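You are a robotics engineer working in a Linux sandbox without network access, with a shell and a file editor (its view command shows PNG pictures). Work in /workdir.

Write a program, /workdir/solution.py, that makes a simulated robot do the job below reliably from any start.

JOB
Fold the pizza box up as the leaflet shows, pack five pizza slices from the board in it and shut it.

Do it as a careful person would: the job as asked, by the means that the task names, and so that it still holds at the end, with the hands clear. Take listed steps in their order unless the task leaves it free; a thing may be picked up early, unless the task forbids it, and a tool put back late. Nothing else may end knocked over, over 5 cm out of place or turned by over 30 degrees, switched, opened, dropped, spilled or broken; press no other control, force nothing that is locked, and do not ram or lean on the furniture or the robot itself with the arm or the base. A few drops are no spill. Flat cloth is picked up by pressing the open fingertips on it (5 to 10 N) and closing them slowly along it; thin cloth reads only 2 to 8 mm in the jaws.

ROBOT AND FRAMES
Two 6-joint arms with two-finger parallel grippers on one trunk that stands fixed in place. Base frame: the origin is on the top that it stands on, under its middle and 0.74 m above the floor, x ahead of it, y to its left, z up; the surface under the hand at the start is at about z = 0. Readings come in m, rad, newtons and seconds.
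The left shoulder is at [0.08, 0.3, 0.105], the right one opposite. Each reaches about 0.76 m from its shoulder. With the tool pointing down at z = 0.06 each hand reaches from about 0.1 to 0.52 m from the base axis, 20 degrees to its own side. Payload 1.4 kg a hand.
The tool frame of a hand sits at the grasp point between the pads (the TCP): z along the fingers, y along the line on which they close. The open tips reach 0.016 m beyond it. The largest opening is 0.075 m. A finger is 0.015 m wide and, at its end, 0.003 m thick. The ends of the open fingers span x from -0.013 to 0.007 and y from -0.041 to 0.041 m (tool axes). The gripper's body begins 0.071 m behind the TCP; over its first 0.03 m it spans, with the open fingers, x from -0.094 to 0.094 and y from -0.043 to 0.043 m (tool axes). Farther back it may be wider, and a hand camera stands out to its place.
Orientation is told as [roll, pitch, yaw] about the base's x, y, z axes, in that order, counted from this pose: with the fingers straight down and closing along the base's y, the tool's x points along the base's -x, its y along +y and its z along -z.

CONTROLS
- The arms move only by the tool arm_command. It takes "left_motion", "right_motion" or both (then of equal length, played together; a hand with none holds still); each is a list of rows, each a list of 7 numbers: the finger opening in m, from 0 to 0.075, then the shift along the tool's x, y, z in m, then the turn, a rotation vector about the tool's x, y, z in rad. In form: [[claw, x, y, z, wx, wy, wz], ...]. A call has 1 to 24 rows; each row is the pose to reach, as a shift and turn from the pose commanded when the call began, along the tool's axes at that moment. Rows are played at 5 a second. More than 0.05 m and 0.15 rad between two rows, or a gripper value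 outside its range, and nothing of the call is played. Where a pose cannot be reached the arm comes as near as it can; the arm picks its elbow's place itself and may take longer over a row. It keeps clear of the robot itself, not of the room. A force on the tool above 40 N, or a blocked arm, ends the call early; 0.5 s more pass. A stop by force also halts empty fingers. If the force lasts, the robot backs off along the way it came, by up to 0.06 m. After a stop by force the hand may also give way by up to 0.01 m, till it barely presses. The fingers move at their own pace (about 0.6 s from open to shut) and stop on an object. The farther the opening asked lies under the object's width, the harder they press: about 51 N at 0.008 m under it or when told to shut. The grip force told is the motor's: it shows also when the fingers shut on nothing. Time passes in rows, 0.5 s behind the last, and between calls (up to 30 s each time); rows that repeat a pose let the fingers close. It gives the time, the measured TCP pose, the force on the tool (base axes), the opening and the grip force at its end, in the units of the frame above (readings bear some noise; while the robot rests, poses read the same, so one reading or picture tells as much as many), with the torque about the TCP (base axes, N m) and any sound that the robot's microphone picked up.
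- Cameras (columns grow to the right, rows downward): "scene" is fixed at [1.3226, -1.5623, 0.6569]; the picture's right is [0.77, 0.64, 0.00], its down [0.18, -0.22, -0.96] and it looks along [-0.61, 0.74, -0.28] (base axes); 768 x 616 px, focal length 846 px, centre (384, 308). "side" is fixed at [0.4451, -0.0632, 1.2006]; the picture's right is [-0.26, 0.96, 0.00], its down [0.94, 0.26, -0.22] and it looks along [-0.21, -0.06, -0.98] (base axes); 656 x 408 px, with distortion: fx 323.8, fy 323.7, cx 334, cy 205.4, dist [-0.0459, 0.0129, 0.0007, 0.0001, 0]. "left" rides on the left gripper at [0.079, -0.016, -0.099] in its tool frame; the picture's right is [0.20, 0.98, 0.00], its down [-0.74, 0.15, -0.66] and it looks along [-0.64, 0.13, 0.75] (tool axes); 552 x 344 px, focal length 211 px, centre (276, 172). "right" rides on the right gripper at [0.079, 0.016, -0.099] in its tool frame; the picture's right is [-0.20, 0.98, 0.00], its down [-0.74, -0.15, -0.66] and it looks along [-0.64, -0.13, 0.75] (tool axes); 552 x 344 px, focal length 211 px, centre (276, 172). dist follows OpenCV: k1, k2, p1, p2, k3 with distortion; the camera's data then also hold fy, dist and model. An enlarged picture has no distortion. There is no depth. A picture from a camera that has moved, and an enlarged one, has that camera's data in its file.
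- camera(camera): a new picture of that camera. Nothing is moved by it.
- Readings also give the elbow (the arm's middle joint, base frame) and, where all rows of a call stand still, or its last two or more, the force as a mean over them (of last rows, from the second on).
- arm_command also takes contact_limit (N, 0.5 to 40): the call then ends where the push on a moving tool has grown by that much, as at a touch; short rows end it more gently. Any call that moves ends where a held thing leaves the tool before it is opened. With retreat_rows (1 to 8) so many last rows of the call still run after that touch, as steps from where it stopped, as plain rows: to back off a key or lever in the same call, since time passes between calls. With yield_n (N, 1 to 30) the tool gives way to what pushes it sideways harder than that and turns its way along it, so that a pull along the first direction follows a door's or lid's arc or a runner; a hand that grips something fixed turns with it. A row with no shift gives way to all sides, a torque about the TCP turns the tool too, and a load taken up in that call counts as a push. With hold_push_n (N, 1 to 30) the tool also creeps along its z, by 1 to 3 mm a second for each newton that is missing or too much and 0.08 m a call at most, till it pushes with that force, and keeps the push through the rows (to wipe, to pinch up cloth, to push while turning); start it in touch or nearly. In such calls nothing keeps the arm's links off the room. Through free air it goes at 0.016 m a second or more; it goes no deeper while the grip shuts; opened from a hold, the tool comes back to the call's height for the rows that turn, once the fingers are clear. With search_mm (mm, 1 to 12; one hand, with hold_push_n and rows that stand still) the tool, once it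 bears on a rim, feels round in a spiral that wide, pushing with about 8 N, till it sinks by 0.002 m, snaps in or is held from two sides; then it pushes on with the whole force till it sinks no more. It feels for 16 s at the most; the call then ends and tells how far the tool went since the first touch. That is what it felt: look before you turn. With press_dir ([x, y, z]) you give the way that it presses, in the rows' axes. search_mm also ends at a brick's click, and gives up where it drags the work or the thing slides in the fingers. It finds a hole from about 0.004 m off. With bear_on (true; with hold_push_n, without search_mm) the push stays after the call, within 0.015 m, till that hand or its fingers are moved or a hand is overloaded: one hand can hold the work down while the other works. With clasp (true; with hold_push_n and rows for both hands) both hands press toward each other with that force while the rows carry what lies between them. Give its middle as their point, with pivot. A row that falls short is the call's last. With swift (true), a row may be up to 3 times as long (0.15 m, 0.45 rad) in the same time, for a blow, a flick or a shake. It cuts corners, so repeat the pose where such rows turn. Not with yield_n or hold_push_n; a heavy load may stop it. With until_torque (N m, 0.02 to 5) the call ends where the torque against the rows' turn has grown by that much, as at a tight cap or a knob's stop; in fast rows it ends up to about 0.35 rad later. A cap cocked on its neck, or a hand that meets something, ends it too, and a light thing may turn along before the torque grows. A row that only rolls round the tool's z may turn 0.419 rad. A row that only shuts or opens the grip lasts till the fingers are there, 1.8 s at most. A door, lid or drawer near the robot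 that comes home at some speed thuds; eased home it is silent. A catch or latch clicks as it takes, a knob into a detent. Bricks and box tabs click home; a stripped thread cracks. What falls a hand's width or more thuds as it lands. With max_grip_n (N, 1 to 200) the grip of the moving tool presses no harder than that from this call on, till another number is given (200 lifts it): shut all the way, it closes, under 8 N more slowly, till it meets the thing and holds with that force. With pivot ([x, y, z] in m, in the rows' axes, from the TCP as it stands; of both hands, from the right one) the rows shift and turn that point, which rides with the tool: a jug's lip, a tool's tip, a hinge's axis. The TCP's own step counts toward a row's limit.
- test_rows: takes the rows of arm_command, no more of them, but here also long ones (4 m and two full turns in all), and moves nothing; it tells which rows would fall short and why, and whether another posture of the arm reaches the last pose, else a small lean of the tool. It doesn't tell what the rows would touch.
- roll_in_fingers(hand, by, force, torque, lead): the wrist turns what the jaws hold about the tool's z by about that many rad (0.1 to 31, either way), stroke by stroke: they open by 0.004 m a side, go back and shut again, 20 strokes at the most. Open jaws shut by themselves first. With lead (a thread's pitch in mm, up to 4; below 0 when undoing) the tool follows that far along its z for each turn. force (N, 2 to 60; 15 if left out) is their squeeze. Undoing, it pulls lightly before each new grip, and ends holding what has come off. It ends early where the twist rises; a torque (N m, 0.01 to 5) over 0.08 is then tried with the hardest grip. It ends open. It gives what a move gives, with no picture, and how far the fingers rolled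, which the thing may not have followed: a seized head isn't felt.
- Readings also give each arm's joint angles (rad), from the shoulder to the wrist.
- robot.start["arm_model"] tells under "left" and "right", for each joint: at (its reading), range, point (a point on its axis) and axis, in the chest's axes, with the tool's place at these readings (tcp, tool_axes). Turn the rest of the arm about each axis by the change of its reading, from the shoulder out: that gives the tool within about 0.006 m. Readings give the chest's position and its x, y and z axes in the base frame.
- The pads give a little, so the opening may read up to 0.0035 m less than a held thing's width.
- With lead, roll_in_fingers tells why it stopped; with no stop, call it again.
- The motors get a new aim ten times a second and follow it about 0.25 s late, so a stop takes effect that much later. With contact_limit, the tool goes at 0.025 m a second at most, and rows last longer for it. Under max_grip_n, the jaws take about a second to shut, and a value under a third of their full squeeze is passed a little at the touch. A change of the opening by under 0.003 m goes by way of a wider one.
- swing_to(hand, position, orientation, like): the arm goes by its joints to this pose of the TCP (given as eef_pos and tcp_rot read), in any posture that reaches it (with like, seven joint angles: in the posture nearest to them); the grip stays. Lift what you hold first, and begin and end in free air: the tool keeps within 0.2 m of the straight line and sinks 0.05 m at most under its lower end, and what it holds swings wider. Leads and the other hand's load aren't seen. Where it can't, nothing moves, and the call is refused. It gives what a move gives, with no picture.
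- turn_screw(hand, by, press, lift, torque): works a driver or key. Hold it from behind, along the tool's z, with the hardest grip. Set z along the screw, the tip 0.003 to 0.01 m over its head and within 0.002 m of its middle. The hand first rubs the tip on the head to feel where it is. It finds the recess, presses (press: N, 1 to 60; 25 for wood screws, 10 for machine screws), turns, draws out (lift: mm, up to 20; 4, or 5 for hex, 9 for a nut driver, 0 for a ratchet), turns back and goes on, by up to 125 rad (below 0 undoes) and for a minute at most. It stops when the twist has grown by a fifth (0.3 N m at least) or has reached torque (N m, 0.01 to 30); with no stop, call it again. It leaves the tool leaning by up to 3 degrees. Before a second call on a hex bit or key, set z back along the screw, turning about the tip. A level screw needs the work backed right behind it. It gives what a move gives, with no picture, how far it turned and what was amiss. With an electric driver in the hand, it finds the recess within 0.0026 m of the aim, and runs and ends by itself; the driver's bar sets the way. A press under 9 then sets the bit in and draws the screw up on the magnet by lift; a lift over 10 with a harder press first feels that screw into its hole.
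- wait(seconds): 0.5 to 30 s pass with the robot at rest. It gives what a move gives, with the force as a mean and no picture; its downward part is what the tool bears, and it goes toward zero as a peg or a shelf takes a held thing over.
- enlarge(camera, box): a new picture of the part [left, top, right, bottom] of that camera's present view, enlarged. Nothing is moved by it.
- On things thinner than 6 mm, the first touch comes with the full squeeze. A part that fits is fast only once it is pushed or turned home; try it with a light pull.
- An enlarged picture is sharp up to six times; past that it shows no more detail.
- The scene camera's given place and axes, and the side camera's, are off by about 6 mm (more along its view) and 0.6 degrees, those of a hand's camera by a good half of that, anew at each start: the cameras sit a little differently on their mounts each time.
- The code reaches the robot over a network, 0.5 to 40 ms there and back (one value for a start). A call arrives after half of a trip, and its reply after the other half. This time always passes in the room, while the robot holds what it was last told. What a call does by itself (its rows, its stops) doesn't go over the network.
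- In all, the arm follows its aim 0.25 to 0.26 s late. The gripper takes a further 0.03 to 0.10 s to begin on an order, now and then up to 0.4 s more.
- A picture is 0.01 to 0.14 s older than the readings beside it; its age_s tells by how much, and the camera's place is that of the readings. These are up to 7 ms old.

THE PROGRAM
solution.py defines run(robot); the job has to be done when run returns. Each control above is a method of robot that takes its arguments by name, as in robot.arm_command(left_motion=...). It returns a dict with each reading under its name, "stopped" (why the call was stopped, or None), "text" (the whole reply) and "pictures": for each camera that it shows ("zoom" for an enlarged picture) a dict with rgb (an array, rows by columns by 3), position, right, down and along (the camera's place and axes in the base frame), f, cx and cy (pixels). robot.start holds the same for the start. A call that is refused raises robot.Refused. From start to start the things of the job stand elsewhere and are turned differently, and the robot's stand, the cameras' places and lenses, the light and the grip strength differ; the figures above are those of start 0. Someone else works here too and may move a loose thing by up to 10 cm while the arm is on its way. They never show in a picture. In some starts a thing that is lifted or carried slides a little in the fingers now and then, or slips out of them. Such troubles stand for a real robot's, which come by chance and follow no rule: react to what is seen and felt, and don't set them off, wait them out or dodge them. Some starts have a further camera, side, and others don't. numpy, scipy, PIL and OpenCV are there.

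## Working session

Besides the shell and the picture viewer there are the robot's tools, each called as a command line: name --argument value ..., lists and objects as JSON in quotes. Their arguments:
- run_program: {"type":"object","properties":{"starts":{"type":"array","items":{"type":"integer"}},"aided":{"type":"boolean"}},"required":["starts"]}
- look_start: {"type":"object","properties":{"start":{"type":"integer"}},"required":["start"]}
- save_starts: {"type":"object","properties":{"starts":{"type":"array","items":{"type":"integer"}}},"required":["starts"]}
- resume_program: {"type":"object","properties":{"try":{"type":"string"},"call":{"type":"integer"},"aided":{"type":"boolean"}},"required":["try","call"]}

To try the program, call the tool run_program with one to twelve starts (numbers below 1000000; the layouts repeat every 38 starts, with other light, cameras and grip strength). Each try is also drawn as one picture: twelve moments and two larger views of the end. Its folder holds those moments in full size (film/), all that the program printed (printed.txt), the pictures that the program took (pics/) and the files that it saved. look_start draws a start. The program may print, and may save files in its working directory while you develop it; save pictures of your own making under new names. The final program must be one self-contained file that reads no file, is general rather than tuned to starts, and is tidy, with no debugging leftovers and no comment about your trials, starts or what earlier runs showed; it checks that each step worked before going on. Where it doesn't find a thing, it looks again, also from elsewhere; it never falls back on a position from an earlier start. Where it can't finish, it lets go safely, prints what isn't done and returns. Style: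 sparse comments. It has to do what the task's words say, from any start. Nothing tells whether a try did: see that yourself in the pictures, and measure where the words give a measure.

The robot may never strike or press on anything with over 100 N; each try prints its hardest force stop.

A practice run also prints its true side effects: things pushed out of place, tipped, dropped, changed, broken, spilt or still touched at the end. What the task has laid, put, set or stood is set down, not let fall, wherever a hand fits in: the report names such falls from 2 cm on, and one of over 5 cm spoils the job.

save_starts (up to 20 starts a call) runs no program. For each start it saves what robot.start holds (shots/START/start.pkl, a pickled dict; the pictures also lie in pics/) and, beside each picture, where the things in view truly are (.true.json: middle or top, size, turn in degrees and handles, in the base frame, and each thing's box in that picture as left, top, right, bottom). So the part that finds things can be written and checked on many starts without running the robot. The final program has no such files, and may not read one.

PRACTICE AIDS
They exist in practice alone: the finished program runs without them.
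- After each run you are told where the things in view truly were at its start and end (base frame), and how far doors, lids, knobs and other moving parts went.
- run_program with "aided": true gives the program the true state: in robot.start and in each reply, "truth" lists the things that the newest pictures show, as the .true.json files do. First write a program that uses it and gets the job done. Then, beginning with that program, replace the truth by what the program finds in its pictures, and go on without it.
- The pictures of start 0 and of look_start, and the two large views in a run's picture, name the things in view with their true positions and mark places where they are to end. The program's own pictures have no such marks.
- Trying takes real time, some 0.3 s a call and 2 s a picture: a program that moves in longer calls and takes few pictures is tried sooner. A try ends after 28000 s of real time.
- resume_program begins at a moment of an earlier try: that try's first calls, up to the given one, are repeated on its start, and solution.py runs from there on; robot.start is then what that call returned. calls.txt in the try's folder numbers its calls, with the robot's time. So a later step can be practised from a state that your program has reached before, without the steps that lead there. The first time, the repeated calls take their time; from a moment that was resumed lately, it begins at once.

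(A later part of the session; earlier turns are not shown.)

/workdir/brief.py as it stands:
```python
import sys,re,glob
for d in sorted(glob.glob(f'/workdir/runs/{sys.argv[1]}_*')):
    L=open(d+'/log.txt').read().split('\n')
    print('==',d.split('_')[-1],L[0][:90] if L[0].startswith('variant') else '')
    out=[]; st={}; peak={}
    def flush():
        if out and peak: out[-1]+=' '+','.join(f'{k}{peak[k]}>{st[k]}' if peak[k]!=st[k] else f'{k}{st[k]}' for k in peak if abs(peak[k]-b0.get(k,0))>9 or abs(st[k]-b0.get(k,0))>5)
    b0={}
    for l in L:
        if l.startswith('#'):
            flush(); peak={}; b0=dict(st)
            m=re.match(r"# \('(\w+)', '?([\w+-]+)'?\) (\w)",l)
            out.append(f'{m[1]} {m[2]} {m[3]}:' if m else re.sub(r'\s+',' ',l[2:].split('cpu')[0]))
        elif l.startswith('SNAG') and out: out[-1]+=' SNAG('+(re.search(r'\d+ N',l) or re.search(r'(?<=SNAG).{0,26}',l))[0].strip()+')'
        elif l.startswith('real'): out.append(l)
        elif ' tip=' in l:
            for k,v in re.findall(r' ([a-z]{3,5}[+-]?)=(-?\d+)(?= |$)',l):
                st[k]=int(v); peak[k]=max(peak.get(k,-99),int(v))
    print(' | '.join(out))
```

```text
truly, at the start (base frame, m): pizza box middle [0.254, 0.164, 0.002], turned 95.0 degrees; pizza slice middle [0.116, 0.543, 0.022], turned 65.0 degrees; pizza box inside top [0.253, 0.164, 0.003], turned 95.0 degrees; pizza slice middle [0.242, 0.465, 0.022], turned 71.0 degrees; pizza slice middle [0.297, 0.609, 0.022], turned 70.0 degrees; pizza slice middle [0.149, 0.62, 0.022], turned 72.0 degrees; pizza slice middle [0.272, 0.536, 0.022], turned 67.0 degrees; board middle [0.203, 0.563, 0.006], turned 69.0 degrees; pizza box right back ear middle [0.139, 0.306, 0.002], turned to 0.0 degrees (shut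 90.0, open 0.0); pizza box right lid wing middle [0.038, 0.287, 0.002], turned to 0.0 degrees (shut 90.0, open 0.0); pizza box left front ear middle [0.371, 0.022, 0.002], turned to -0.0 degrees (shut 90.0, open 0.0); pizza box left side middle [0.267, 0.013, 0.002], turned to 0.0 degrees (shut 90.0, open 0.0); pizza box right side middle [0.242, 0.314, 0.002], turned to 0.0 degrees (shut 90.0, open 0.0); pizza box left back ear middle [0.164, 0.005, 0.002], turned to 0.0 degrees (shut 90.0, open 0.0); pizza box right front ear middle [0.347, 0.323, 0.002], turned to -0.0 degrees (shut 90.0, open 0.0)
truly, at the end (base frame, m): pizza box middle [0.259, 0.235, 0.002], turned 100.0 degrees; pizza slice middle [0.116, 0.554, 0.022], turned 68.0 degrees; pizza box inside top [0.257, 0.234, 0.003], turned 100.0 degrees; pizza slice middle [0.247, 0.483, 0.022], turned 74.0 degrees; pizza slice middle [0.292, 0.629, 0.022], turned 73.0 degrees; pizza slice middle [0.143, 0.632, 0.022], turned 75.0 degrees; pizza slice middle [0.272, 0.555, 0.022], turned 70.0 degrees; pizza box left side middle [0.286, 0.086, 0.006], turned to 9.6 degrees (shut 90.0, open 0.0); pizza box left back ear middle [0.184, 0.068, 0.006], turned to 1.0 degrees (shut 90.0, open 0.0); pizza box left front ear middle [0.389, 0.105, 0.006], turned to 0.3 degrees (shut 90.0, open 0.0); pizza box back wall middle [0.157, 0.216, 0.002], turned to 0.0 degrees (shut 90.0, open 0.0); pizza box front wall middle [0.361, 0.253, 0.002], turned to 0.1 degrees (shut 90.0, open 0.0); pizza box wall top middle [0.388, 0.258, 0.002], turned to -0.0 degrees (shut 90.0, open 0.0); pizza box left lid wing middle [0.082, 0.059, 0.002], turned to 0.2 degrees (shut 90.0, open 0.0); pizza box inner wall middle [0.415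, 0.263, 0.002], turned to -0.0 degrees (shut 90.0, open 0.0); pizza box lid middle [0.06, 0.198, 0.002], turned to 0.0 degrees (shut 90.0, open 0.0)
truly, parts that move: pizza box right back ear turns from 90 (shut) to 0 (open) degrees: 0 at the start, 0 to 0 on the way, 0 at the end; pizza box right lid wing turns from 90 (shut) to 0 (open) degrees: 0 at the start, 0 to 0 on the way, 0 at the end; pizza box left front ear turns from 90 (shut) to 0 (open) degrees: -0 at the start, -0 to 0.3 on the way, 0.3 at the end; pizza box left side turns from 90 (shut) to 0 (open) degrees: 0 at the start, -0.2 to 53.6 on the way, 9.6 at the end; pizza box right side turns from 90 (shut) to 0 (open) degrees: 0 at the start, 0 to 0 on the way, 0 at the end; pizza box left back ear turns from 90 (shut) to 0 (open) degrees: 0 at the start, 0 to 1.1 on the way, 1 at the end; pizza box right front ear turns from 90 (shut) to 0 (open) degrees: -0 at the start, -0 to -0 on the way, -0 at the end; pizza box front wall turns from 90 (shut) to 0 (open) degrees: -0 at the start, -0 to 0.3 on the way, 0.1 at the end

start 49: the program ran to its end; ended at 657 s after 335 calls; force stops 2, the hardest at 46 N; side effects: pizza box right side is still touched; picture: runs/040_start49/film.png
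truly, at the start (base frame, m): pizza box middle [0.254, 0.164, 0.002], turned 95.0 degrees; pizza slice middle [0.116, 0.543, 0.022], turned 65.0 degrees; pizza box inside top [0.253, 0.164, 0.003], turned 95.0 degrees; pizza slice middle [0.242, 0.465, 0.022], turned 71.0 degrees; pizza slice middle [0.297, 0.609, 0.022], turned 70.0 degrees; pizza slice middle [0.149, 0.62, 0.022], turned 72.0 degrees; pizza slice middle [0.272, 0.536, 0.022], turned 67.0 degrees; board middle [0.203, 0.563, 0.006], turned 69.0 degrees; pizza box right back ear middle [0.139, 0.306, 0.002], turned to 0.0 degrees (shut 90.0, open 0.0); pizza box right lid wing middle [0.038, 0.287, 0.002], turned to 0.0 degrees (shut 90.0, open 0.0); pizza box left front ear middle [0.371, 0.022, 0.002], turned to -0.0 degrees (shut 90.0, open 0.0); pizza box left side middle [0.267, 0.013, 0.002], turned to 0.0 degrees (shut 90.0, open 0.0); pizza box right side middle [0.242, 0.314, 0.002], turned to 0.0 degrees (shut 90.0, open 0.0); pizza box left back ear middle [0.164, 0.005, 0.002], turned to 0.0 degrees (shut 90.0, open 0.0); pizza box right front ear middle [0.347, 0.323, 0.002], turned to -0.0 degrees (shut 90.0, open 0.0)
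truly, at the end (base frame, m): pizza box middle [0.277, -0.156, 0.002], turned 24.0 degrees; pizza slice middle [0.116, 0.543, 0.022], turned 65.0 degrees; pizza box inside top [0.276, -0.155, 0.003], turned 24.0 degrees; pizza slice middle [0.242, 0.465, 0.022], turned 71.0 degrees; pizza slice middle [0.297, 0.609, 0.022], turned 70.0 degrees; pizza slice middle [0.149, 0.62, 0.022], turned 72.0 degrees; pizza slice middle [0.272, 0.536, 0.022], turned 67.0 degrees; pizza box right side middle [0.393, -0.104, 0.026], turned to 88.2 degrees (shut 90.0, open 0.0); pizza box right back ear middle [0.336, -0.045, 0.027], turned to 86.2 degrees (shut 90.0, open 0.0); pizza box left front ear middle [0.196, -0.308, 0.024], turned to 2.0 degrees (shut 90.0, open 0.0); pizza box front wall middle [0.319, -0.251, 0.002], turned to 0.5 degrees (shut 90.0, open 0.0); pizza box left side middle [0.152, -0.212, 0.024], turned to 65.1 degrees (shut 90.0, open 0.0); pizza box wall top middle [0.33, -0.276, 0.004], turned to 39.0 degrees (shut 90.0, open 0.0); pizza box inner wall middle [0.339, -0.295, 0.022], turned to 0.9 degrees (shut 90.0, open 0.0); pizza box right front ear middle [0.435, -0.2, 0.026], turned to 0.8 degrees (shut 90.0, open 0.0); pizza box back wall middle [0.234, -0.061, 0.002], turned to -0.0 degrees (shut 90.0, open 0.0)
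truly, parts that move: pizza box right back ear turns from 90 (shut) to 0 (open) degrees: 0 at the start, -58.1 to 172 on the way, 86.2 at the end; pizza box right lid wing turns from 90 (shut) to 0 (open) degrees: 0 at the start, 0 to 0.2 on the way, 0.1 at the end; pizza box left front ear turns from 90 (shut) to 0 (open) degrees: -0 at the start, -10.2 to 2.7 on the way, 2 at the end; pizza box left side turns from 90 (shut) to 0 (open) degrees: 0 at the start, 0 to 141.1 on the way, 65.1 at the end; pizza box right side turns from 90 (shut) to 0 (open) degrees: 0 at the start, 0 to 141.3 on the way, 88.2 at the end; pizza box left back ear turns from 90 (shut) to 0 (open) degrees: 0 at the start, -10.4 to 26.8 on the way, 11.9 at the end; pizza box right front ear turns from 90 (shut) to 0 (open) degrees: -0 at the start, -10.6 to 12.8 on the way, 0.8 at the end; pizza box front wall turns from 90 (shut) to 0 (open) degrees: -0 at the start, -1.2 to 2.2 on the way, 0.5 at the end

start 14: the program ran to its end; ended at 673 s after 415 calls; force stops 1, the hardest at 40 N; side effects: none; picture: runs/040_start14/film.png
truly, at the start (base frame, m): pizza box middle [0.262, 0.204, 0.002], turned 96.0 degrees; pizza slice middle [0.276, 0.615, 0.022], turned 96.0 degrees; pizza box inside top [0.261, 0.204, 0.003], turned 96.0 degrees; pizza slice middle [0.287, 0.538, 0.022], turned 93.0 degrees; pizza slice middle [0.291, 0.461, 0.022], turned 97.0 degrees; pizza slice middle [0.139, 0.559, 0.022], turned 98.0 degrees; pizza slice middle [0.144, 0.476, 0.022], turned 91.0 degrees; pizza box inner wall middle [0.42, 0.222, 0.002], turned to -0.0 degrees (shut 90.0, open 0.0); pizza box wall top middle [0.393, 0.219, 0.002], turned to -0.0 degrees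 (shut 90.0, open 0.0); pizza box front wall middle [0.365, 0.216, 0.002], turned to -0.0 degrees (shut 90.0, open 0.0); pizza box right front ear middle [0.35, 0.366, 0.002], turned to -0.0 degrees (shut 90.0, open 0.0); pizza box right side middle [0.245, 0.354, 0.002], turned to 0.0 degrees (shut 90.0, open 0.0); pizza box left front ear middle [0.383, 0.066, 0.002], turned to -0.0 degrees (shut 90.0, open 0.0); pizza box right back ear middle [0.143, 0.343, 0.002], turned to 0.0 degrees (shut 90.0, open 0.0); pizza box back wall middle [0.159, 0.192, 0.002], turned to -0.0 degrees (shut 90.0, open 0.0); pizza box left side middle [0.279, 0.054, 0.002], turned to 0.0 degrees (shut 90.0, open 0.0)
truly, at the end (base frame, m): pizza box middle [0.227, 0.077, 0.002], turned 155.0 degrees; pizza slice middle [0.276, 0.615, 0.022], turned 96.0 degrees; pizza box inside top [0.226, 0.075, 0.003], turned 155.0 degrees; pizza slice middle [0.287, 0.539, 0.022], turned 93.0 degrees; pizza slice middle [0.291, 0.462, 0.022], turned 97.0 degrees; pizza slice middle [0.138, 0.56, 0.022], turned 98.0 degrees; pizza slice middle [0.143, 0.477, 0.022], turned 91.0 degrees; pizza box left side middle [0.36, 0.015, 0.016], turned to 34.6 degrees (shut 90.0, open 0.0); pizza box left front ear middle [0.402, 0.111, 0.019], turned to 9.1 degrees (shut 90.0, open 0.0); pizza box left back ear middle [0.316, -0.078, 0.017], turned to 4.5 degrees (shut 90.0, open 0.0); pizza box front wall middle [0.271, 0.171, 0.004], turned to 6.8 degrees (shut 90.0, open 0.0); pizza box back wall middle [0.184, -0.018, 0.002], turned to -0.0 degrees (shut 90.0, open 0.0); pizza box wall top middle [0.282, 0.196, 0.008], turned to 7.0 degrees (shut 90.0, open 0.0); pizza box inner wall middle [0.292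, 0.216, 0.023], turned to 22.1 degrees (shut 90.0, open 0.0); pizza box left lid wing middle [0.269, -0.169, 0.002], turned to 0.4 degrees (shut 90.0, open 0.0); pizza box lid middle [0.142, -0.107, 0.002], turned to -0.0 degrees (shut 90.0, open 0.0)
truly, parts that move: pizza box inner wall turns from 90 (shut) to 0 (open) degrees: -0 at the start, -0 to 46.5 on the way, 22.1 at the end; pizza box wall top turns from 90 (shut) to 0 (open) degrees: -0 at the start, -0 to 22.3 on the way, 7 at the end; pizza box front wall turns from 90 (shut) to 0 (open) degrees: -0 at the start, -1.3 to 29.2 on the way, 6.8 at the end; pizza box right front ear turns from 90 (shut) to 0 (open) degrees: -0 at the start, -0 to 1.3 on the way, 0.7 at the end; pizza box right side turns from 90 (shut) to 0 (open) degrees: 0 at the start, 0 to 0.7 on the way, 0.4 at the end; pizza box left front ear turns from 90 (shut) to 0 (open) degrees: -0 at the start, -11.5 to 30.7 on the way, 9.1 at the end; pizza box right back ear turns from 90 (shut) to 0 (open) degrees: 0 at the start, 0 to 0.9 on the way, 0.9 at the end; pizza box back wall turns from 90 (shut) to 0 (open) degrees: -0 at the start, -4.6 to 0.6 on the way, -0 at the end

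start 52: the program ran to its end; ended at 618 s after 341 calls; force stops 0; side effects: pizza box left side is still touched; picture: runs/040_start52/film.png
truly, at the start (base frame, m): pizza box middle [0.262, 0.204, 0.002], turned 96.0 degrees; pizza slice middle [0.276, 0.615, 0.022], turned 96.0 degrees; pizza box inside top [0.261, 0.204, 0.003], turned 96.0 degrees; pizza slice middle [0.287, 0.538, 0.022], turned 93.0 degrees; pizza slice middle [0.291, 0.461, 0.022], turned 97.0 degrees; pizza slice middle [0.139, 0.559, 0.022], turned 98.0 degrees; pizza slice middle [0.144, 0.476, 0.022], turned 91.0 degrees; pizza box inner wall middle [0.42, 0.222, 0.002], turned to -0.0 degrees (shut 90.0, open 0.0); pizza box wall top middle [0.393, 0.219, 0.002], turned to -0.0 degrees (shut 90.0, open 0.0); pizza box front wall middle [0.365, 0.216, 0.002], turned to -0.0 degrees (shut 90.0, open 0.0); pizza box right front ear middle [0.35, 0.366, 0.002], turned to -0.0 degrees (shut 90.0, open 0.0); pizza box right side middle [0.245, 0.354, 0.002], turned to 0.0 degrees (shut 90.0, open 0.0); pizza box left front ear middle [0.383, 0.066, 0.002], turned to -0.0 degrees (shut 90.0, open 0.0); pizza box right back ear middle [0.143, 0.343, 0.002], turned to 0.0 degrees (shut 90.0, open 0.0); pizza box back wall middle [0.159, 0.192, 0.002], turned to -0.0 degrees (shut 90.0, open 0.0); pizza box left side middle [0.279, 0.054, 0.002], turned to 0.0 degrees (shut 90.0, open 0.0)
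truly, at the end (base frame, m): pizza box middle [0.289, 0.057, 0.002], turned 159.0 degrees; pizza slice middle [0.276, 0.615, 0.022], turned 96.0 degrees; pizza box inside top [0.288, 0.055, 0.003], turned 159.0 degrees; pizza slice middle [0.287, 0.538, 0.022], turned 93.0 degrees; pizza slice middle [0.292, 0.465, 0.022], turned 94.0 degrees; pizza slice middle [0.139, 0.559, 0.022], turned 98.0 degrees; pizza slice middle [0.144, 0.476, 0.022], turned 91.0 degrees; pizza box left side middle [0.408, 0.012, 0.026], turned to 87.6 degrees (shut 90.0, open 0.0); pizza box right front ear middle [0.212, 0.173, 0.037], turned to 78.7 degrees (shut 90.0, open 0.0); pizza box left back ear middle [0.371, -0.084, 0.026], turned to 2.2 degrees (shut 90.0, open 0.0); pizza box front wall middle [0.325, 0.154, 0.002], turned to 0.5 degrees (shut 90.0, open 0.0); pizza box right side middle [0.159, 0.106, 0.023], turned to 61.9 degrees (shut 90.0, open 0.0); pizza box wall top middle [0.335, 0.18, 0.004], turned to 30.7 degrees (shut 90.0, open 0.0); pizza box inner wall middle [0.343, 0.201, 0.018], turned to 1.1 degrees (shut 90.0, open 0.0); pizza box left front ear middle [0.445, 0.11, 0.026], turned to -0.3 degrees (shut 90.0, open 0.0); pizza box back wall middle [0.252, -0.04, 0.002], turned to 0.0 degrees (shut 90.0, open 0.0)
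truly, parts that move: pizza box inner wall turns from 90 (shut) to 0 (open) degrees: -0 at the start, -0.8 to 15 on the way, 1.1 at the end; pizza box wall top turns from 90 (shut) to 0 (open) degrees: -0 at the start, -0.1 to 47.6 on the way, 30.7 at the end; pizza box front wall turns from 90 (shut) to 0 (open) degrees: -0 at the start, -0.3 to 0.9 on the way, 0.5 at the end; pizza box right front ear turns from 90 (shut) to 0 (open) degrees: -0 at the start, -0 to 158.7 on the way, 78.7 at the end; pizza box right side turns from 90 (shut) to 0 (open) degrees: 0 at the start, 0 to 121.9 on the way, 61.9 at the end; pizza box left front ear turns from 90 (shut) to 0 (open) degrees: -0 at the start, -4.8 to 0.3 on the way, -0.3 at the end; pizza box right back ear turns from 90 (shut) to 0 (open) degrees: 0 at the start, 0 to 172 on the way, 84 at the end; pizza box back wall turns from 90 (shut) to 0 (open) degrees: -0 at the start, -0 to 0.5 on the way, 0 at the end

start 0: the program ran to its end; ended at 546 s after 295 calls; force stops 0; side effects: pizza board was pushed out of place; picture: runs/040_start0/film.png
truly, at the start (base frame, m): pizza box middle [0.256, -0.2, 0.002], turned 87.0 degrees; pizza slice middle [0.381, 0.085, 0.022], turned -90.0 degrees; pizza box inside top [0.254, -0.2, 0.003], turned 87.0 degrees; pizza slice middle [0.243, 0.202, 0.022], turned -91.0 degrees; pizza slice middle [0.387, 0.168, 0.022], turned -97.0 degrees; pizza slice middle [0.237, 0.125, 0.022], turned -95.0 degrees; pizza slice middle [0.237, 0.048, 0.022], turned -92.0 degrees; pizza box left front ear middle [0.354, -0.355, 0.002], turned to -0.0 degrees (shut 90.0, open 0.0); pizza box inner wall middle [0.415, -0.207, 0.002], turned to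 -0.0 degrees (shut 90.0, open 0.0); pizza box wall top middle [0.387, -0.206, 0.002], turned to -0.0 degrees (shut 90.0, open 0.0); pizza box front wall middle [0.359, -0.205, 0.002], turned to -0.0 degrees (shut 90.0, open 0.0); pizza box left side middle [0.249, -0.351, 0.002], turned to 0.0 degrees (shut 90.0, open 0.0); board middle [0.312, 0.122, 0.006], turned -93.0 degrees; pizza box right front ear middle [0.367, -0.054, 0.002], turned to -0.0 degrees (shut 90.0, open 0.0); pizza box left back ear middle [0.146, -0.346, 0.002], turned to 0.0 degrees (shut 90.0, open 0.0); pizza box back wall middle [0.152, -0.195, 0.002], turned to -0.0 degrees (shut 90.0, open 0.0)
truly, at the end (base frame, m): pizza box middle [0.308, 0.133, 0.002], turned 156.0 degrees; pizza slice middle [0.213, 0.408, 0.022], turned -42.0 degrees; pizza box inside top [0.308, 0.131, 0.003], turned 156.0 degrees; pizza slice middle [0.034, 0.383, 0.022], turned -43.0 degrees; pizza slice middle [0.156, 0.468, 0.022], turned -49.0 degrees; pizza slice middle [0.087, 0.328, 0.022], turned -47.0 degrees; pizza slice middle [0.145, 0.276, 0.022], turned -44.0 degrees; pizza box left side middle [0.446, 0.071, 0.002], turned to 1.4 degrees (shut 90.0, open 0.0); pizza box left back ear middle [0.404, -0.023, 0.003], turned to 0.8 degrees (shut 90.0, open 0.0); pizza box left front ear middle [0.489, 0.167, 0.003], turned to 0.8 degrees (shut 90.0, open 0.0); pizza box left lid wing middle [0.353, -0.112, 0.002], turned to 0.2 degrees (shut 90.0, open 0.0); pizza box lid middle [0.226, -0.052, 0.002], turned to 0.1 degrees (shut 90.0, open 0.0); pizza box lid flap middle [0.187, -0.137, 0.002], turned to -0.0 degrees (shut 90.0, open 0.0); pizza box back wall middle [0.266, 0.038, 0.002], turned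 to -0.2 degrees (shut 90.0, open 0.0); pizza box front wall middle [0.351, 0.228, 0.002], turned to -0.0 degrees (shut 90.0, open 0.0); pizza box wall top middle [0.362, 0.253, 0.002], turned to -0.1 degrees (shut 90.0, open 0.0)
truly, parts that move: pizza box left front ear turns from 90 (shut) to 0 (open) degrees: -0 at the start, -0 to 1.1 on the way, 0.8 at the end; pizza box inner wall turns from 90 (shut) to 0 (open) degrees: -0 at the start, -0 to 0.8 on the way, 0.1 at the end; pizza box wall top turns from 90 (shut) to 0 (open) degrees: -0 at the start, -0.3 to 0.4 on the way, -0.1 at the end; pizza box front wall turns from 90 (shut) to 0 (open) degrees: -0 at the start, -1.1 to 0.5 on the way, -0 at the end; pizza box left side turns from 90 (shut) to 0 (open) degrees: 0 at the start, -0.1 to 2.6 on the way, 1.4 at the end; pizza box right front ear turns from 90 (shut) to 0 (open) degrees: -0 at the start, -13.2 to 7.6 on the way, 3.5 at the end; pizza box left back ear turns from 90 (shut) to 0 (open) degrees: 0 at the start, 0 to 0.9 on the way, 0.8 at the end; pizza box back wall turns from 90 (shut) to 0 (open) degrees: -0 at the start, -0.9 to 0.1 on the way, -0.2 at the end

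start 4: the program ran to its end; ended at 555 s after 286 calls; force stops 0; side effects: pizza board was pushed out of place; picture: runs/040_start4/film.png
truly, at the start (base frame, m): pizza box middle [0.302, -0.263, 0.002], turned 119.0 degrees; pizza slice middle [0.269, 0.187, 0.022], turned 6.0 degrees; pizza box inside top [0.3, -0.264, 0.003], turned 119.0 degrees; pizza slice middle [0.186, 0.185, 0.022], turned -1.0 degrees; pizza slice middle [0.243, 0.04, 0.022], turned 1.0 degrees; pizza slice middle [0.166, 0.038, 0.022], turned 5.0 degrees; pizza slice middle [0.32, 0.047, 0.022], turned 4.0 degrees; pizza box left front ear middle [0.466, -0.345, 0.002], turned to -0.0 degrees (shut 90.0, open 0.0); pizza box front wall middle [0.393, -0.213, 0.002], turned to -0.0 degrees (shut 90.0, open 0.0); pizza box wall top middle [0.417, -0.2, 0.002], turned to -0.0 degrees (shut 90.0, open 0.0); pizza box left side middle [0.374, -0.395, 0.002], turned to 0.0 degrees (shut 90.0, open 0.0); pizza box inner wall middle [0.441, -0.187, 0.002], turned to -0.0 degrees (shut 90.0, open 0.0); pizza box left back ear middle [0.283, -0.445, 0.002], turned to 0.0 degrees (shut 90.0, open 0.0); pizza box back wall middle [0.21, -0.312, 0.002], turned to -0.0 degrees (shut 90.0, open 0.0); pizza box right front ear middle [0.321, -0.08, 0.002], turned to -0.0 degrees (shut 90.0, open 0.0); board middle [0.24, 0.115, 0.006], turned 3.0 degrees
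truly, at the end (base frame, m): pizza box middle [0.234, -0.107, 0.002], turned 47.0 degrees; pizza slice middle [0.4, 0.319, 0.022], turned -15.0 degrees; pizza box inside top [0.232, -0.106, 0.003], turned 47.0 degrees; pizza slice middle [0.322, 0.347, 0.022], turned -22.0 degrees; pizza slice middle [0.323, 0.191, 0.022], turned -20.0 degrees; pizza slice middle [0.251, 0.216, 0.022], turned -16.0 degrees; pizza slice middle [0.398, 0.17, 0.022], turned -17.0 degrees; pizza box left side middle [0.131, -0.218, 0.002], turned to 0.4 degrees (shut 90.0, open 0.0); pizza box right front ear middle [0.4, -0.082, 0.026], turned to 0.4 degrees (shut 90.0, open 0.0); pizza box left front ear middle [0.208, -0.289, 0.002], turned to 0.2 degrees (shut 90.0, open 0.0); pizza box right side middle [0.323, -0.01, 0.026], turned to 78.2 degrees (shut 90.0, open 0.0); pizza box left back ear middle [0.055, -0.148, 0.002], turned to 0.4 degrees (shut 90.0, open 0.0); pizza box front wall middle [0.31, -0.177, 0.002], turned to 0.0 degrees (shut 90.0, open 0.0); pizza box back wall middle [0.157, -0.037, 0.002], turned to 0.0 degrees (shut 90.0, open 0.0); pizza box wall top middle [0.33, -0.196, 0.002], turned to -0.0 degrees (shut 90.0, open 0.0); pizza box inner wall middle [0.35, -0.215, 0.002], turned to 0.4 degrees (shut 90.0, open 0.0)
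truly, parts that move: pizza box left front ear turns from 90 (shut) to 0 (open) degrees: -0 at the start, -0 to 0.3 on the way, 0.2 at the end; pizza box front wall turns from 90 (shut) to 0 (open) degrees: -0 at the start, -0.5 to 0.4 on the way, 0 at the end; pizza box wall top turns from 90 (shut) to 0 (open) degrees: -0 at the start, -0 to 0.2 on the way, -0 at the end; pizza box left side turns from 90 (shut) to 0 (open) degrees: 0 at the start, -0.1 to 0.6 on the way, 0.4 at the end; pizza box inner wall turns from 90 (shut) to 0 (open) degrees: -0 at the start, -0 to 0.4 on the way, 0.4 at the end; pizza box left back ear turns from 90 (shut) to 0 (open) degrees: 0 at the start, 0 to 0.4 on the way, 0.4 at the end; pizza box back wall turns from 90 (shut) to 0 (open) degrees: -0 at the start, -0 to 0.2 on the way, 0 at the end; pizza box right front ear turns from 90 (shut) to 0 (open) degrees: -0 at the start, -5.7 to 14.3 on the way, 0.4 at the end
```

```bash
cd /workdir; head -48 runs/040_start43/log.txt | cut -c1-140; echo; grep -c "BAD" runs/040*/log.txt | tr '\n' ' '; grep -h SNAG runs/040*/log.txt | cut -c1-30 | sort | uniq -c
```

```text
variant 9 {'wing': (60, 130), 'flap': (55, 125), 'side': (78, 176), 'side_view': 1} /workdir/runs/040_start43
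cal left 0.51 [-0.5 -2.8] [ 0.3  0.2 -0.2]
cal left 0.67 [-1.9 -0.2] [ 1.3 -0.7 -0.1]
cal left 0.63 [-4.3  0.4] [ 2.2 -2.9 -1.5]
cal left 0.69 [-6.  2.] [ 3.  -1.9 -3.8]
cal right 0.85 [-0.3  2.1] [ 1.5 -1.   0.5]
cal right 0.8 [1.2 2.3] [1.7 0.  1. ]
cal right 0.62 [0.4 1.4] [ 2.5 -0.5 -0.1]
cal right 0.9 [1.5 2.3] [ 2.9  0.1 -2.6]
# ('pry', 'side-') left cost 0.0 call 37 t=66 cpu 0.2
   check 0.5 moved [2.1 0.2] err [ 0.6 -1.4]
  l tip=-42,-146,-0 w=75 e=0,0,0 F=1,-0,12 g=0 box=252,87,2 -13 t0 
  l tip=-41,-141,-0 w=62 e=0,0,0 F=1,-6,10 g=5 box=252,89,2 -13 t0 
  l tip=-43,-116,11 w=28 e=5,-0,2 F=2,2,10 g=0 box=252,101,2 -11 t0 
  l tip=-35,-165,64 w=75 e=-3,-0,-1 F=-1,1,0 g=0 
   fit 0.49 err [3.5 6.6] -0.4  tip= 
# ('pry', 'side-') left cost 0.0 call 49 t=91 cpu 0.2
   check 0.63 moved [ 1.  -4.3] err [ 1.6 -1.7]
  l tip=-1,-146,-0 w=75 e=0,0,0 F=2,0,12 g=0 
  l tip=0,-143,-1 w=56 e=-0,-0,0 F=-1,-3,7 g=4 box=253,104,2 -11 t0 
  l tip=1,-117,9 w=19 e=5,-1,2 F=-0,-1,6 g=0 box=253,116,2 -10 t0 
  l tip=6,-166,63 w=75 e=-4,-0,-1 F=-2,2,-1 g=0 
   fit 0.62 err [3.1 5.6] 0.2  tip= 
# ('pry', 'side+') left cost 0.0 call 59 t=104 cpu 0.2
   check 0.55 moved [-1.9 -3. ] err [-1.8 -1.4]
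  l tip=-0,148,-1 w=75 e=0,0,0 F=0,-2,15 g=0 
  l tip=1,143,-0 w=56 e=0,-0,-0 F=-2,2,3 g=2 box=252,115,2 -10 t0 
  l tip=3,116,10 w=19 e=-5,-1,2 F=-2,3,4 g=0 box=247,102,2 -12 t0 
  l tip=4,159,60 w=75 e=2,-1,1 F=-0,1,-0 g=0 
   fit 0.68 err [-1.1  1.9] -0.9  tip= 
# ('pry', 'side-') left cost 0.0 call 70 t=120 cpu 0.2
   check 0.62 moved [ 4.8 -0.2] err [ 0.7 -2.4]
  l tip=-1,-145,-0 w=75 e=0,0,0 F=-1,1,8 g=0 
  l tip=-1,-143,-1 w=64 e=-0,0,-0 F=-0,-5,12 g=5 box=247,101,2 -12 t0 
  l tip=-1,-116,10 w=22 e=5,-1,1 F=-0,0,8 g=0 box=246,110,2 -11 t0 
  l tip=3,-159,63 w=75 e=-2,0,-1 F=-2,4,-0 g=0 
   fit 0.65 err [4.  2.5] -0.1  tip= 
# ('pry', 'side-') left cost 0.0 call 80 t=134 cpu 0.2
   check 0.63 moved [0.9 0.3] err [ 1.9 -1.2]
  l tip=-2,-145,-0 w=75 e=0,0,0 F=2,-1,11 g=0 
  l tip=-2,-143,-1 w=59 e=-0,0,-0 F=0,-5,10 g=7 box=246,113,2 -11 t0 
  l tip=-1,-117,9 w=20 e=5,-1,2 F=0,-2,6 g=0 box=245,125,2 -9 t0 
  l tip=6,-166,64 w=75 e=-4,-0,-1 F=-0,1,0 g=0 
   fit 0.62 err [3.6 6.3] 0.1  tip= 
# ('pry', 'side+') left cost 0.0 call 90 t=147 cpu 0.2
   check 0.58 moved [-1.  -3.5] err [-0.4 -1.2]
  l tip=-1,146,-0 w=75 e=0,0,0 F=0,-0,8 g=0 
  l tip=-0,142,-1 w=58 e=0,0,-0 F=-0,3,8 g=5 

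runs/040_start0/log.txt:3 runs/040_start1/log.txt:0 runs/040_start11/log.txt:4 runs/040_start14/log.txt:15 runs/040_start39/log.txt:0 runs/040_start4/log.txt:6 runs/040_start43/log.txt:0 runs/040_start44/log.txt:13 runs/040_start49/log.txt:11 runs/040_start5/log.txt:1 runs/040_start52/log.txt:11 runs/040_start6/log.txt:16       1 SNAG no place for the box
     65 SNAG no wall in the fingers
      9 SNAG no wall to drag the box b
      1 SNAG stopped in row 10 (left h
      2 SNAG stopped in row 5 (left ha
```

```bash
cd /workdir; python3 brief.py 040 | cut -c1-520; grep -B3 -A3 "no wall in" runs/040_start39/log.txt | head -24 | cut -c1-150
```

```text
== start0 variant 6 {'wing': (70, 150), 'flap': (66, 145), 'ear': (66, 150), 'spare': 0.003} /workdi
pry side+ r:  | pry side+ r: side+53>22 | pry side+ r: side+94>46 | pry side- r: | pry side- r: | pry side- r: | pry side- r: | pry side- r: | press side+ r: side+141>77 | press side+ r: side+143>82 | press side- r: | press side- r: | press side- r:  | tuck ear- r: | tuck ear- r: | tuck heel+ l: side+109>84 | tuck heel+ l: side+110>83 | tuck ear+ l: side+103>84 | tuck ear+ l: side+103>90 | drag left [298.2 152.3 68.8]  side+82 | tuck heel- r: | tuck heel- r: SNAG(no wall in the fingers) SNAG(no wall in the fingers)
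== start1 variant 7 {'side': (80, 172), 'heel': (84, 175), 'stay': 60, 'side_view': 1} /workdir/runs
pry side+ r: side+15 | pry side+ r: side+64>38 | pry side- r: side-18 | pry side- r: side-69>37 | press side- r: side-136>73 | press side- r: side-140>80 | press side- r: side-139>90 | drag right [ 307.1 -151.1 125.2]  side-81 | press side+ r: side+124>66 | press side+ r: side+138>77 | press side+ r: side+139>80 | tuck heel+ r: heel+6,side+102>81 | tuck heel+ r: heel+127>62,side+95>76 | tuck ear+ r: ear+158>81,side+91>73 | tuck ear- l: ear-13>3,side-112>82 | tuck ear- l: ear-18>6,side-107>82 | tuck heel- r: side-11
== start11 variant 10 {'wing': (70, 150), 'flap': (66, 145), 'ear': (66, 150), 'spare': 0.003} /workd
pry side- l: | pry side- l: | pry side- l: side-6 | pry side- l: side-54>25 | pry side- l: side-10 | press side- l:  | press side- l:  | press side- l: SNAG(no wall to drag the box b) SNAG(no wall to drag the box b) SNAG(no wall to drag the box b) SNAG(no wall to drag the box b) SNAG(no wall to drag the box b) SNAG(no wall to drag the box b) SNAG(no wall to drag the box b) SNAG(no wall to drag the box b) SNAG(no wall to drag the box b) | real 392 sim 184 cpu 50
== start14 variant 3 {'side': (80, 172), 'heel': (84, 175), 'stay': 60, 'side_view': 1} /workdir/runs
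pry side+ l: | pry side+ l: | pry side+ l: | pry side+ l: | pry side+ l: | pry side- l: | pry side- l:  | pry side- l: side-48>20 | pry side- l: side-72>40 | press side- l: side-141>77 | press side- l: side-142>90 | drag left [262.1 105. 54.5]  side-82 | press side+ l: | press side+ l: | press side+ l: | tuck ear+ l: | tuck ear+ l: | tuck heel+ l: | tuck heel+ l: | tuck heel- r: heel-15>3,side-106>83 | tuck heel- r: heel-17>4,side-109>82 | tuck ear- l: side-105>82 | tuck ear- l: side-106>82 | pry inner l: inner30>9
== start39 variant 1 {'wing': (60, 130), 'flap': (55, 125), 'side': (78, 176), 'side_view': 1} /workd
pry side+ r: | pry side+ r: side+19 | pry side+ r: side+87>42 | pry side- r: | pry side- r: side-18 | pry side- r: side-69>33 | press side- r: side-118>63 | press side- r: side-137>76 | press side- r: side-140>90 | drag right [ 304.6 -158.8 125.3]  side-80 | press side+ r: side+123>66 | press side+ r: side+136>76 | press side+ r: side+138>80 | tuck heel+ r: heel+6,side+109>81 | tuck heel+ r: heel+170>85,side+89>74 | tuck ear+ r: ear+159>82,side+90>72 | tuck ear- l: ear-12>0,side-111>82 | tuck ear- l: ear-11>2,side-
== start4 variant 0 {} /workdir/runs/040_start4
pry side+ r: | pry side+ r: | pry side+ r: | pry side+ r: side+18 | pry side+ r: side+66>34 | pry side- r: | pry side- r: | pry side- r: | pry side- r: | pry side- r: | press side- r: | press side- r: | press side- r: | press side+ r: side+126>70 | press side+ r: heel+-4,side+126>72 | press side+ r: side+138>78 | tuck heel- r: | tuck heel- r: | tuck ear- r: | tuck ear- r: side+88 | drag right [245.6 -81.5 -50.5]  side+76 | tuck ear+ l: ear+14>1,side+105>79 | tuck ear+ l: SNAG(no wall in the fingers) SNAG(no wall in
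== start43 variant 9 {'wing': (60, 130), 'flap': (55, 125), 'side': (78, 176), 'side_view': 1} /workd
pry side- l: | pry side- l: | pry side+ l: | pry side- l: | pry side- l: | pry side+ l: | pry side+ l: | pry side- l: | pry side+ l: | pry side+ l: | press side- l: | press side- l: | press side+ l: | press side+ l: | press side+ l: | press side- l: | tuck ear+ l: | tuck ear+ l: | tuck ear- r: | tuck ear- r: SNAG(no wall in the fingers) SNAG(no wall in the fingers) SNAG(no wall in the fingers) SNAG(no wall in the fingers) SNAG(no wall in the fingers) SNAG(no wall in the fingers) SNAG(no wall in the fingers) SNAG(no
== start44 variant 5 {'wing': (60, 130), 'flap': (55, 125), 'side': (78, 176), 'side_view': 1} /workd
pry side+ l: side+8 | pry side+ l: side+55>23 | pry side+ l: side+74>34 | pry side- l: side-10 | pry side- l:  | pry side- l: | pry side- l: | pry side- l: | press side- l:  | press side- l:  | press side- l:  | press side+ l: side+136>73 | press side+ l: side+144>82 | tuck ear- r: | tuck ear- r: | tuck ear+ l: ear+12>0,side+102>84 | tuck ear+ l: SNAG(no wall in the fingers) ear+13>1,side+102>88 | drag left [247.5 108.7 55.4]  side+82 | tuck heel- r: | tuck heel- r: | tuck heel+ l: heel+15>1,side+99>82 | tuck heel+
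== start49 variant 2 {'wing': (70, 150), 'flap': (66, 145), 'ear': (66, 150), 'spare': 0.003} /workdi
pry side- l:  | pry side- l: side-49>28 | pry side+ l: | pry side+ l: side+17 | pry side+ l: side+71>36 | press side- l: side-81>41 | press side- l: side-139>76 | press side- l: side-141>81 | press side+ l: side+138>74 | press side+ l: side+141>81 | tuck ear+ l: ear+10>1,side+114>82 | tuck ear+ l: ear+13>1,side+102>82 | tuck heel- r: heel-18>5,side-103>82 | tuck heel- r: heel-27>10,side-97>82 | tuck ear- r: side-102>82 | tuck ear- r: side-103>90 | drag left [284. 135.3 64.2]  side-81 | tuck heel+ l: SNAG(46 N) heel
== start5 variant 4 {} /workdir/runs/040_start5
pry side- l:  | pry side- l: side-48>19 | pry side+ l: | pry side+ l: | pry side+ l: | pry side+ l: side+13 | pry side- l: side-86>42 | pry side+ l: side+60>30 | press side- l: side-141>77 | press side- l: side-136>78 | press side+ l: side+139>76 | press side+ l: side+124>76 | press side+ l: side+136>78 | tuck ear+ l: ear+12>0,side+110>80 | press side- l: side-139>80 | tuck ear+ l: ear+12>1,side+111>80 | tuck ear- r: side-109>87 | tuck ear- r: ear-15>5,side-105>88 | drag left [232.7 91.5 50. ]  side-81 | tuck heel-
== start52 variant 8 {} /workdir/runs/040_start52
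pry side+ l: | pry side+ l:  | pry side+ l: side+22 | pry side+ l: side+74>34 | pry side- l: | pry side- l: | pry side- l:  | pry side- l: side-51>21 | pry side- l: side-88>43 | press side- l: side-138>76 | press side- l: side-137>89 | drag left [309.5 145.3 66.6]  side-79 | press side+ l: side+104>56 | press side+ l: side+122>67 | press side+ l: side+121>69 | tuck ear+ l: ear+159>80,side+90>66 | tuck heel+ l: heel+172>86,side+89>62 | tuck heel- r: heel-10>1,side-104>80 | tuck heel- r: SNAG(no place for the box) he
== start6 variant 11 {'side': (80, 172), 'heel': (84, 175), 'stay': 60, 'side_view': 1} /workdir/run
pry side+ l: side+9 | pry side+ l: side+58>26 | pry side+ l: side+80>38 | pry side- l: | pry side- l: side-10 | pry side- l:  | pry side- l: | pry side- l: | press side- l:  | press side- l:  | press side- l:  | press side+ l: side+137>73 | press side+ l: side+141>80 | tuck ear+ l: ear+10>0,side+106>81 | tuck ear+ l: side+107>81 | tuck ear- r: | tuck ear- r: SNAG(no wall in the fingers) SNAG(no wall in the fingers) SNAG(no wall in the fingers) SNAG(no wall in the fingers) SNAG(no wall in the fingers) SNAG(no wall i
```

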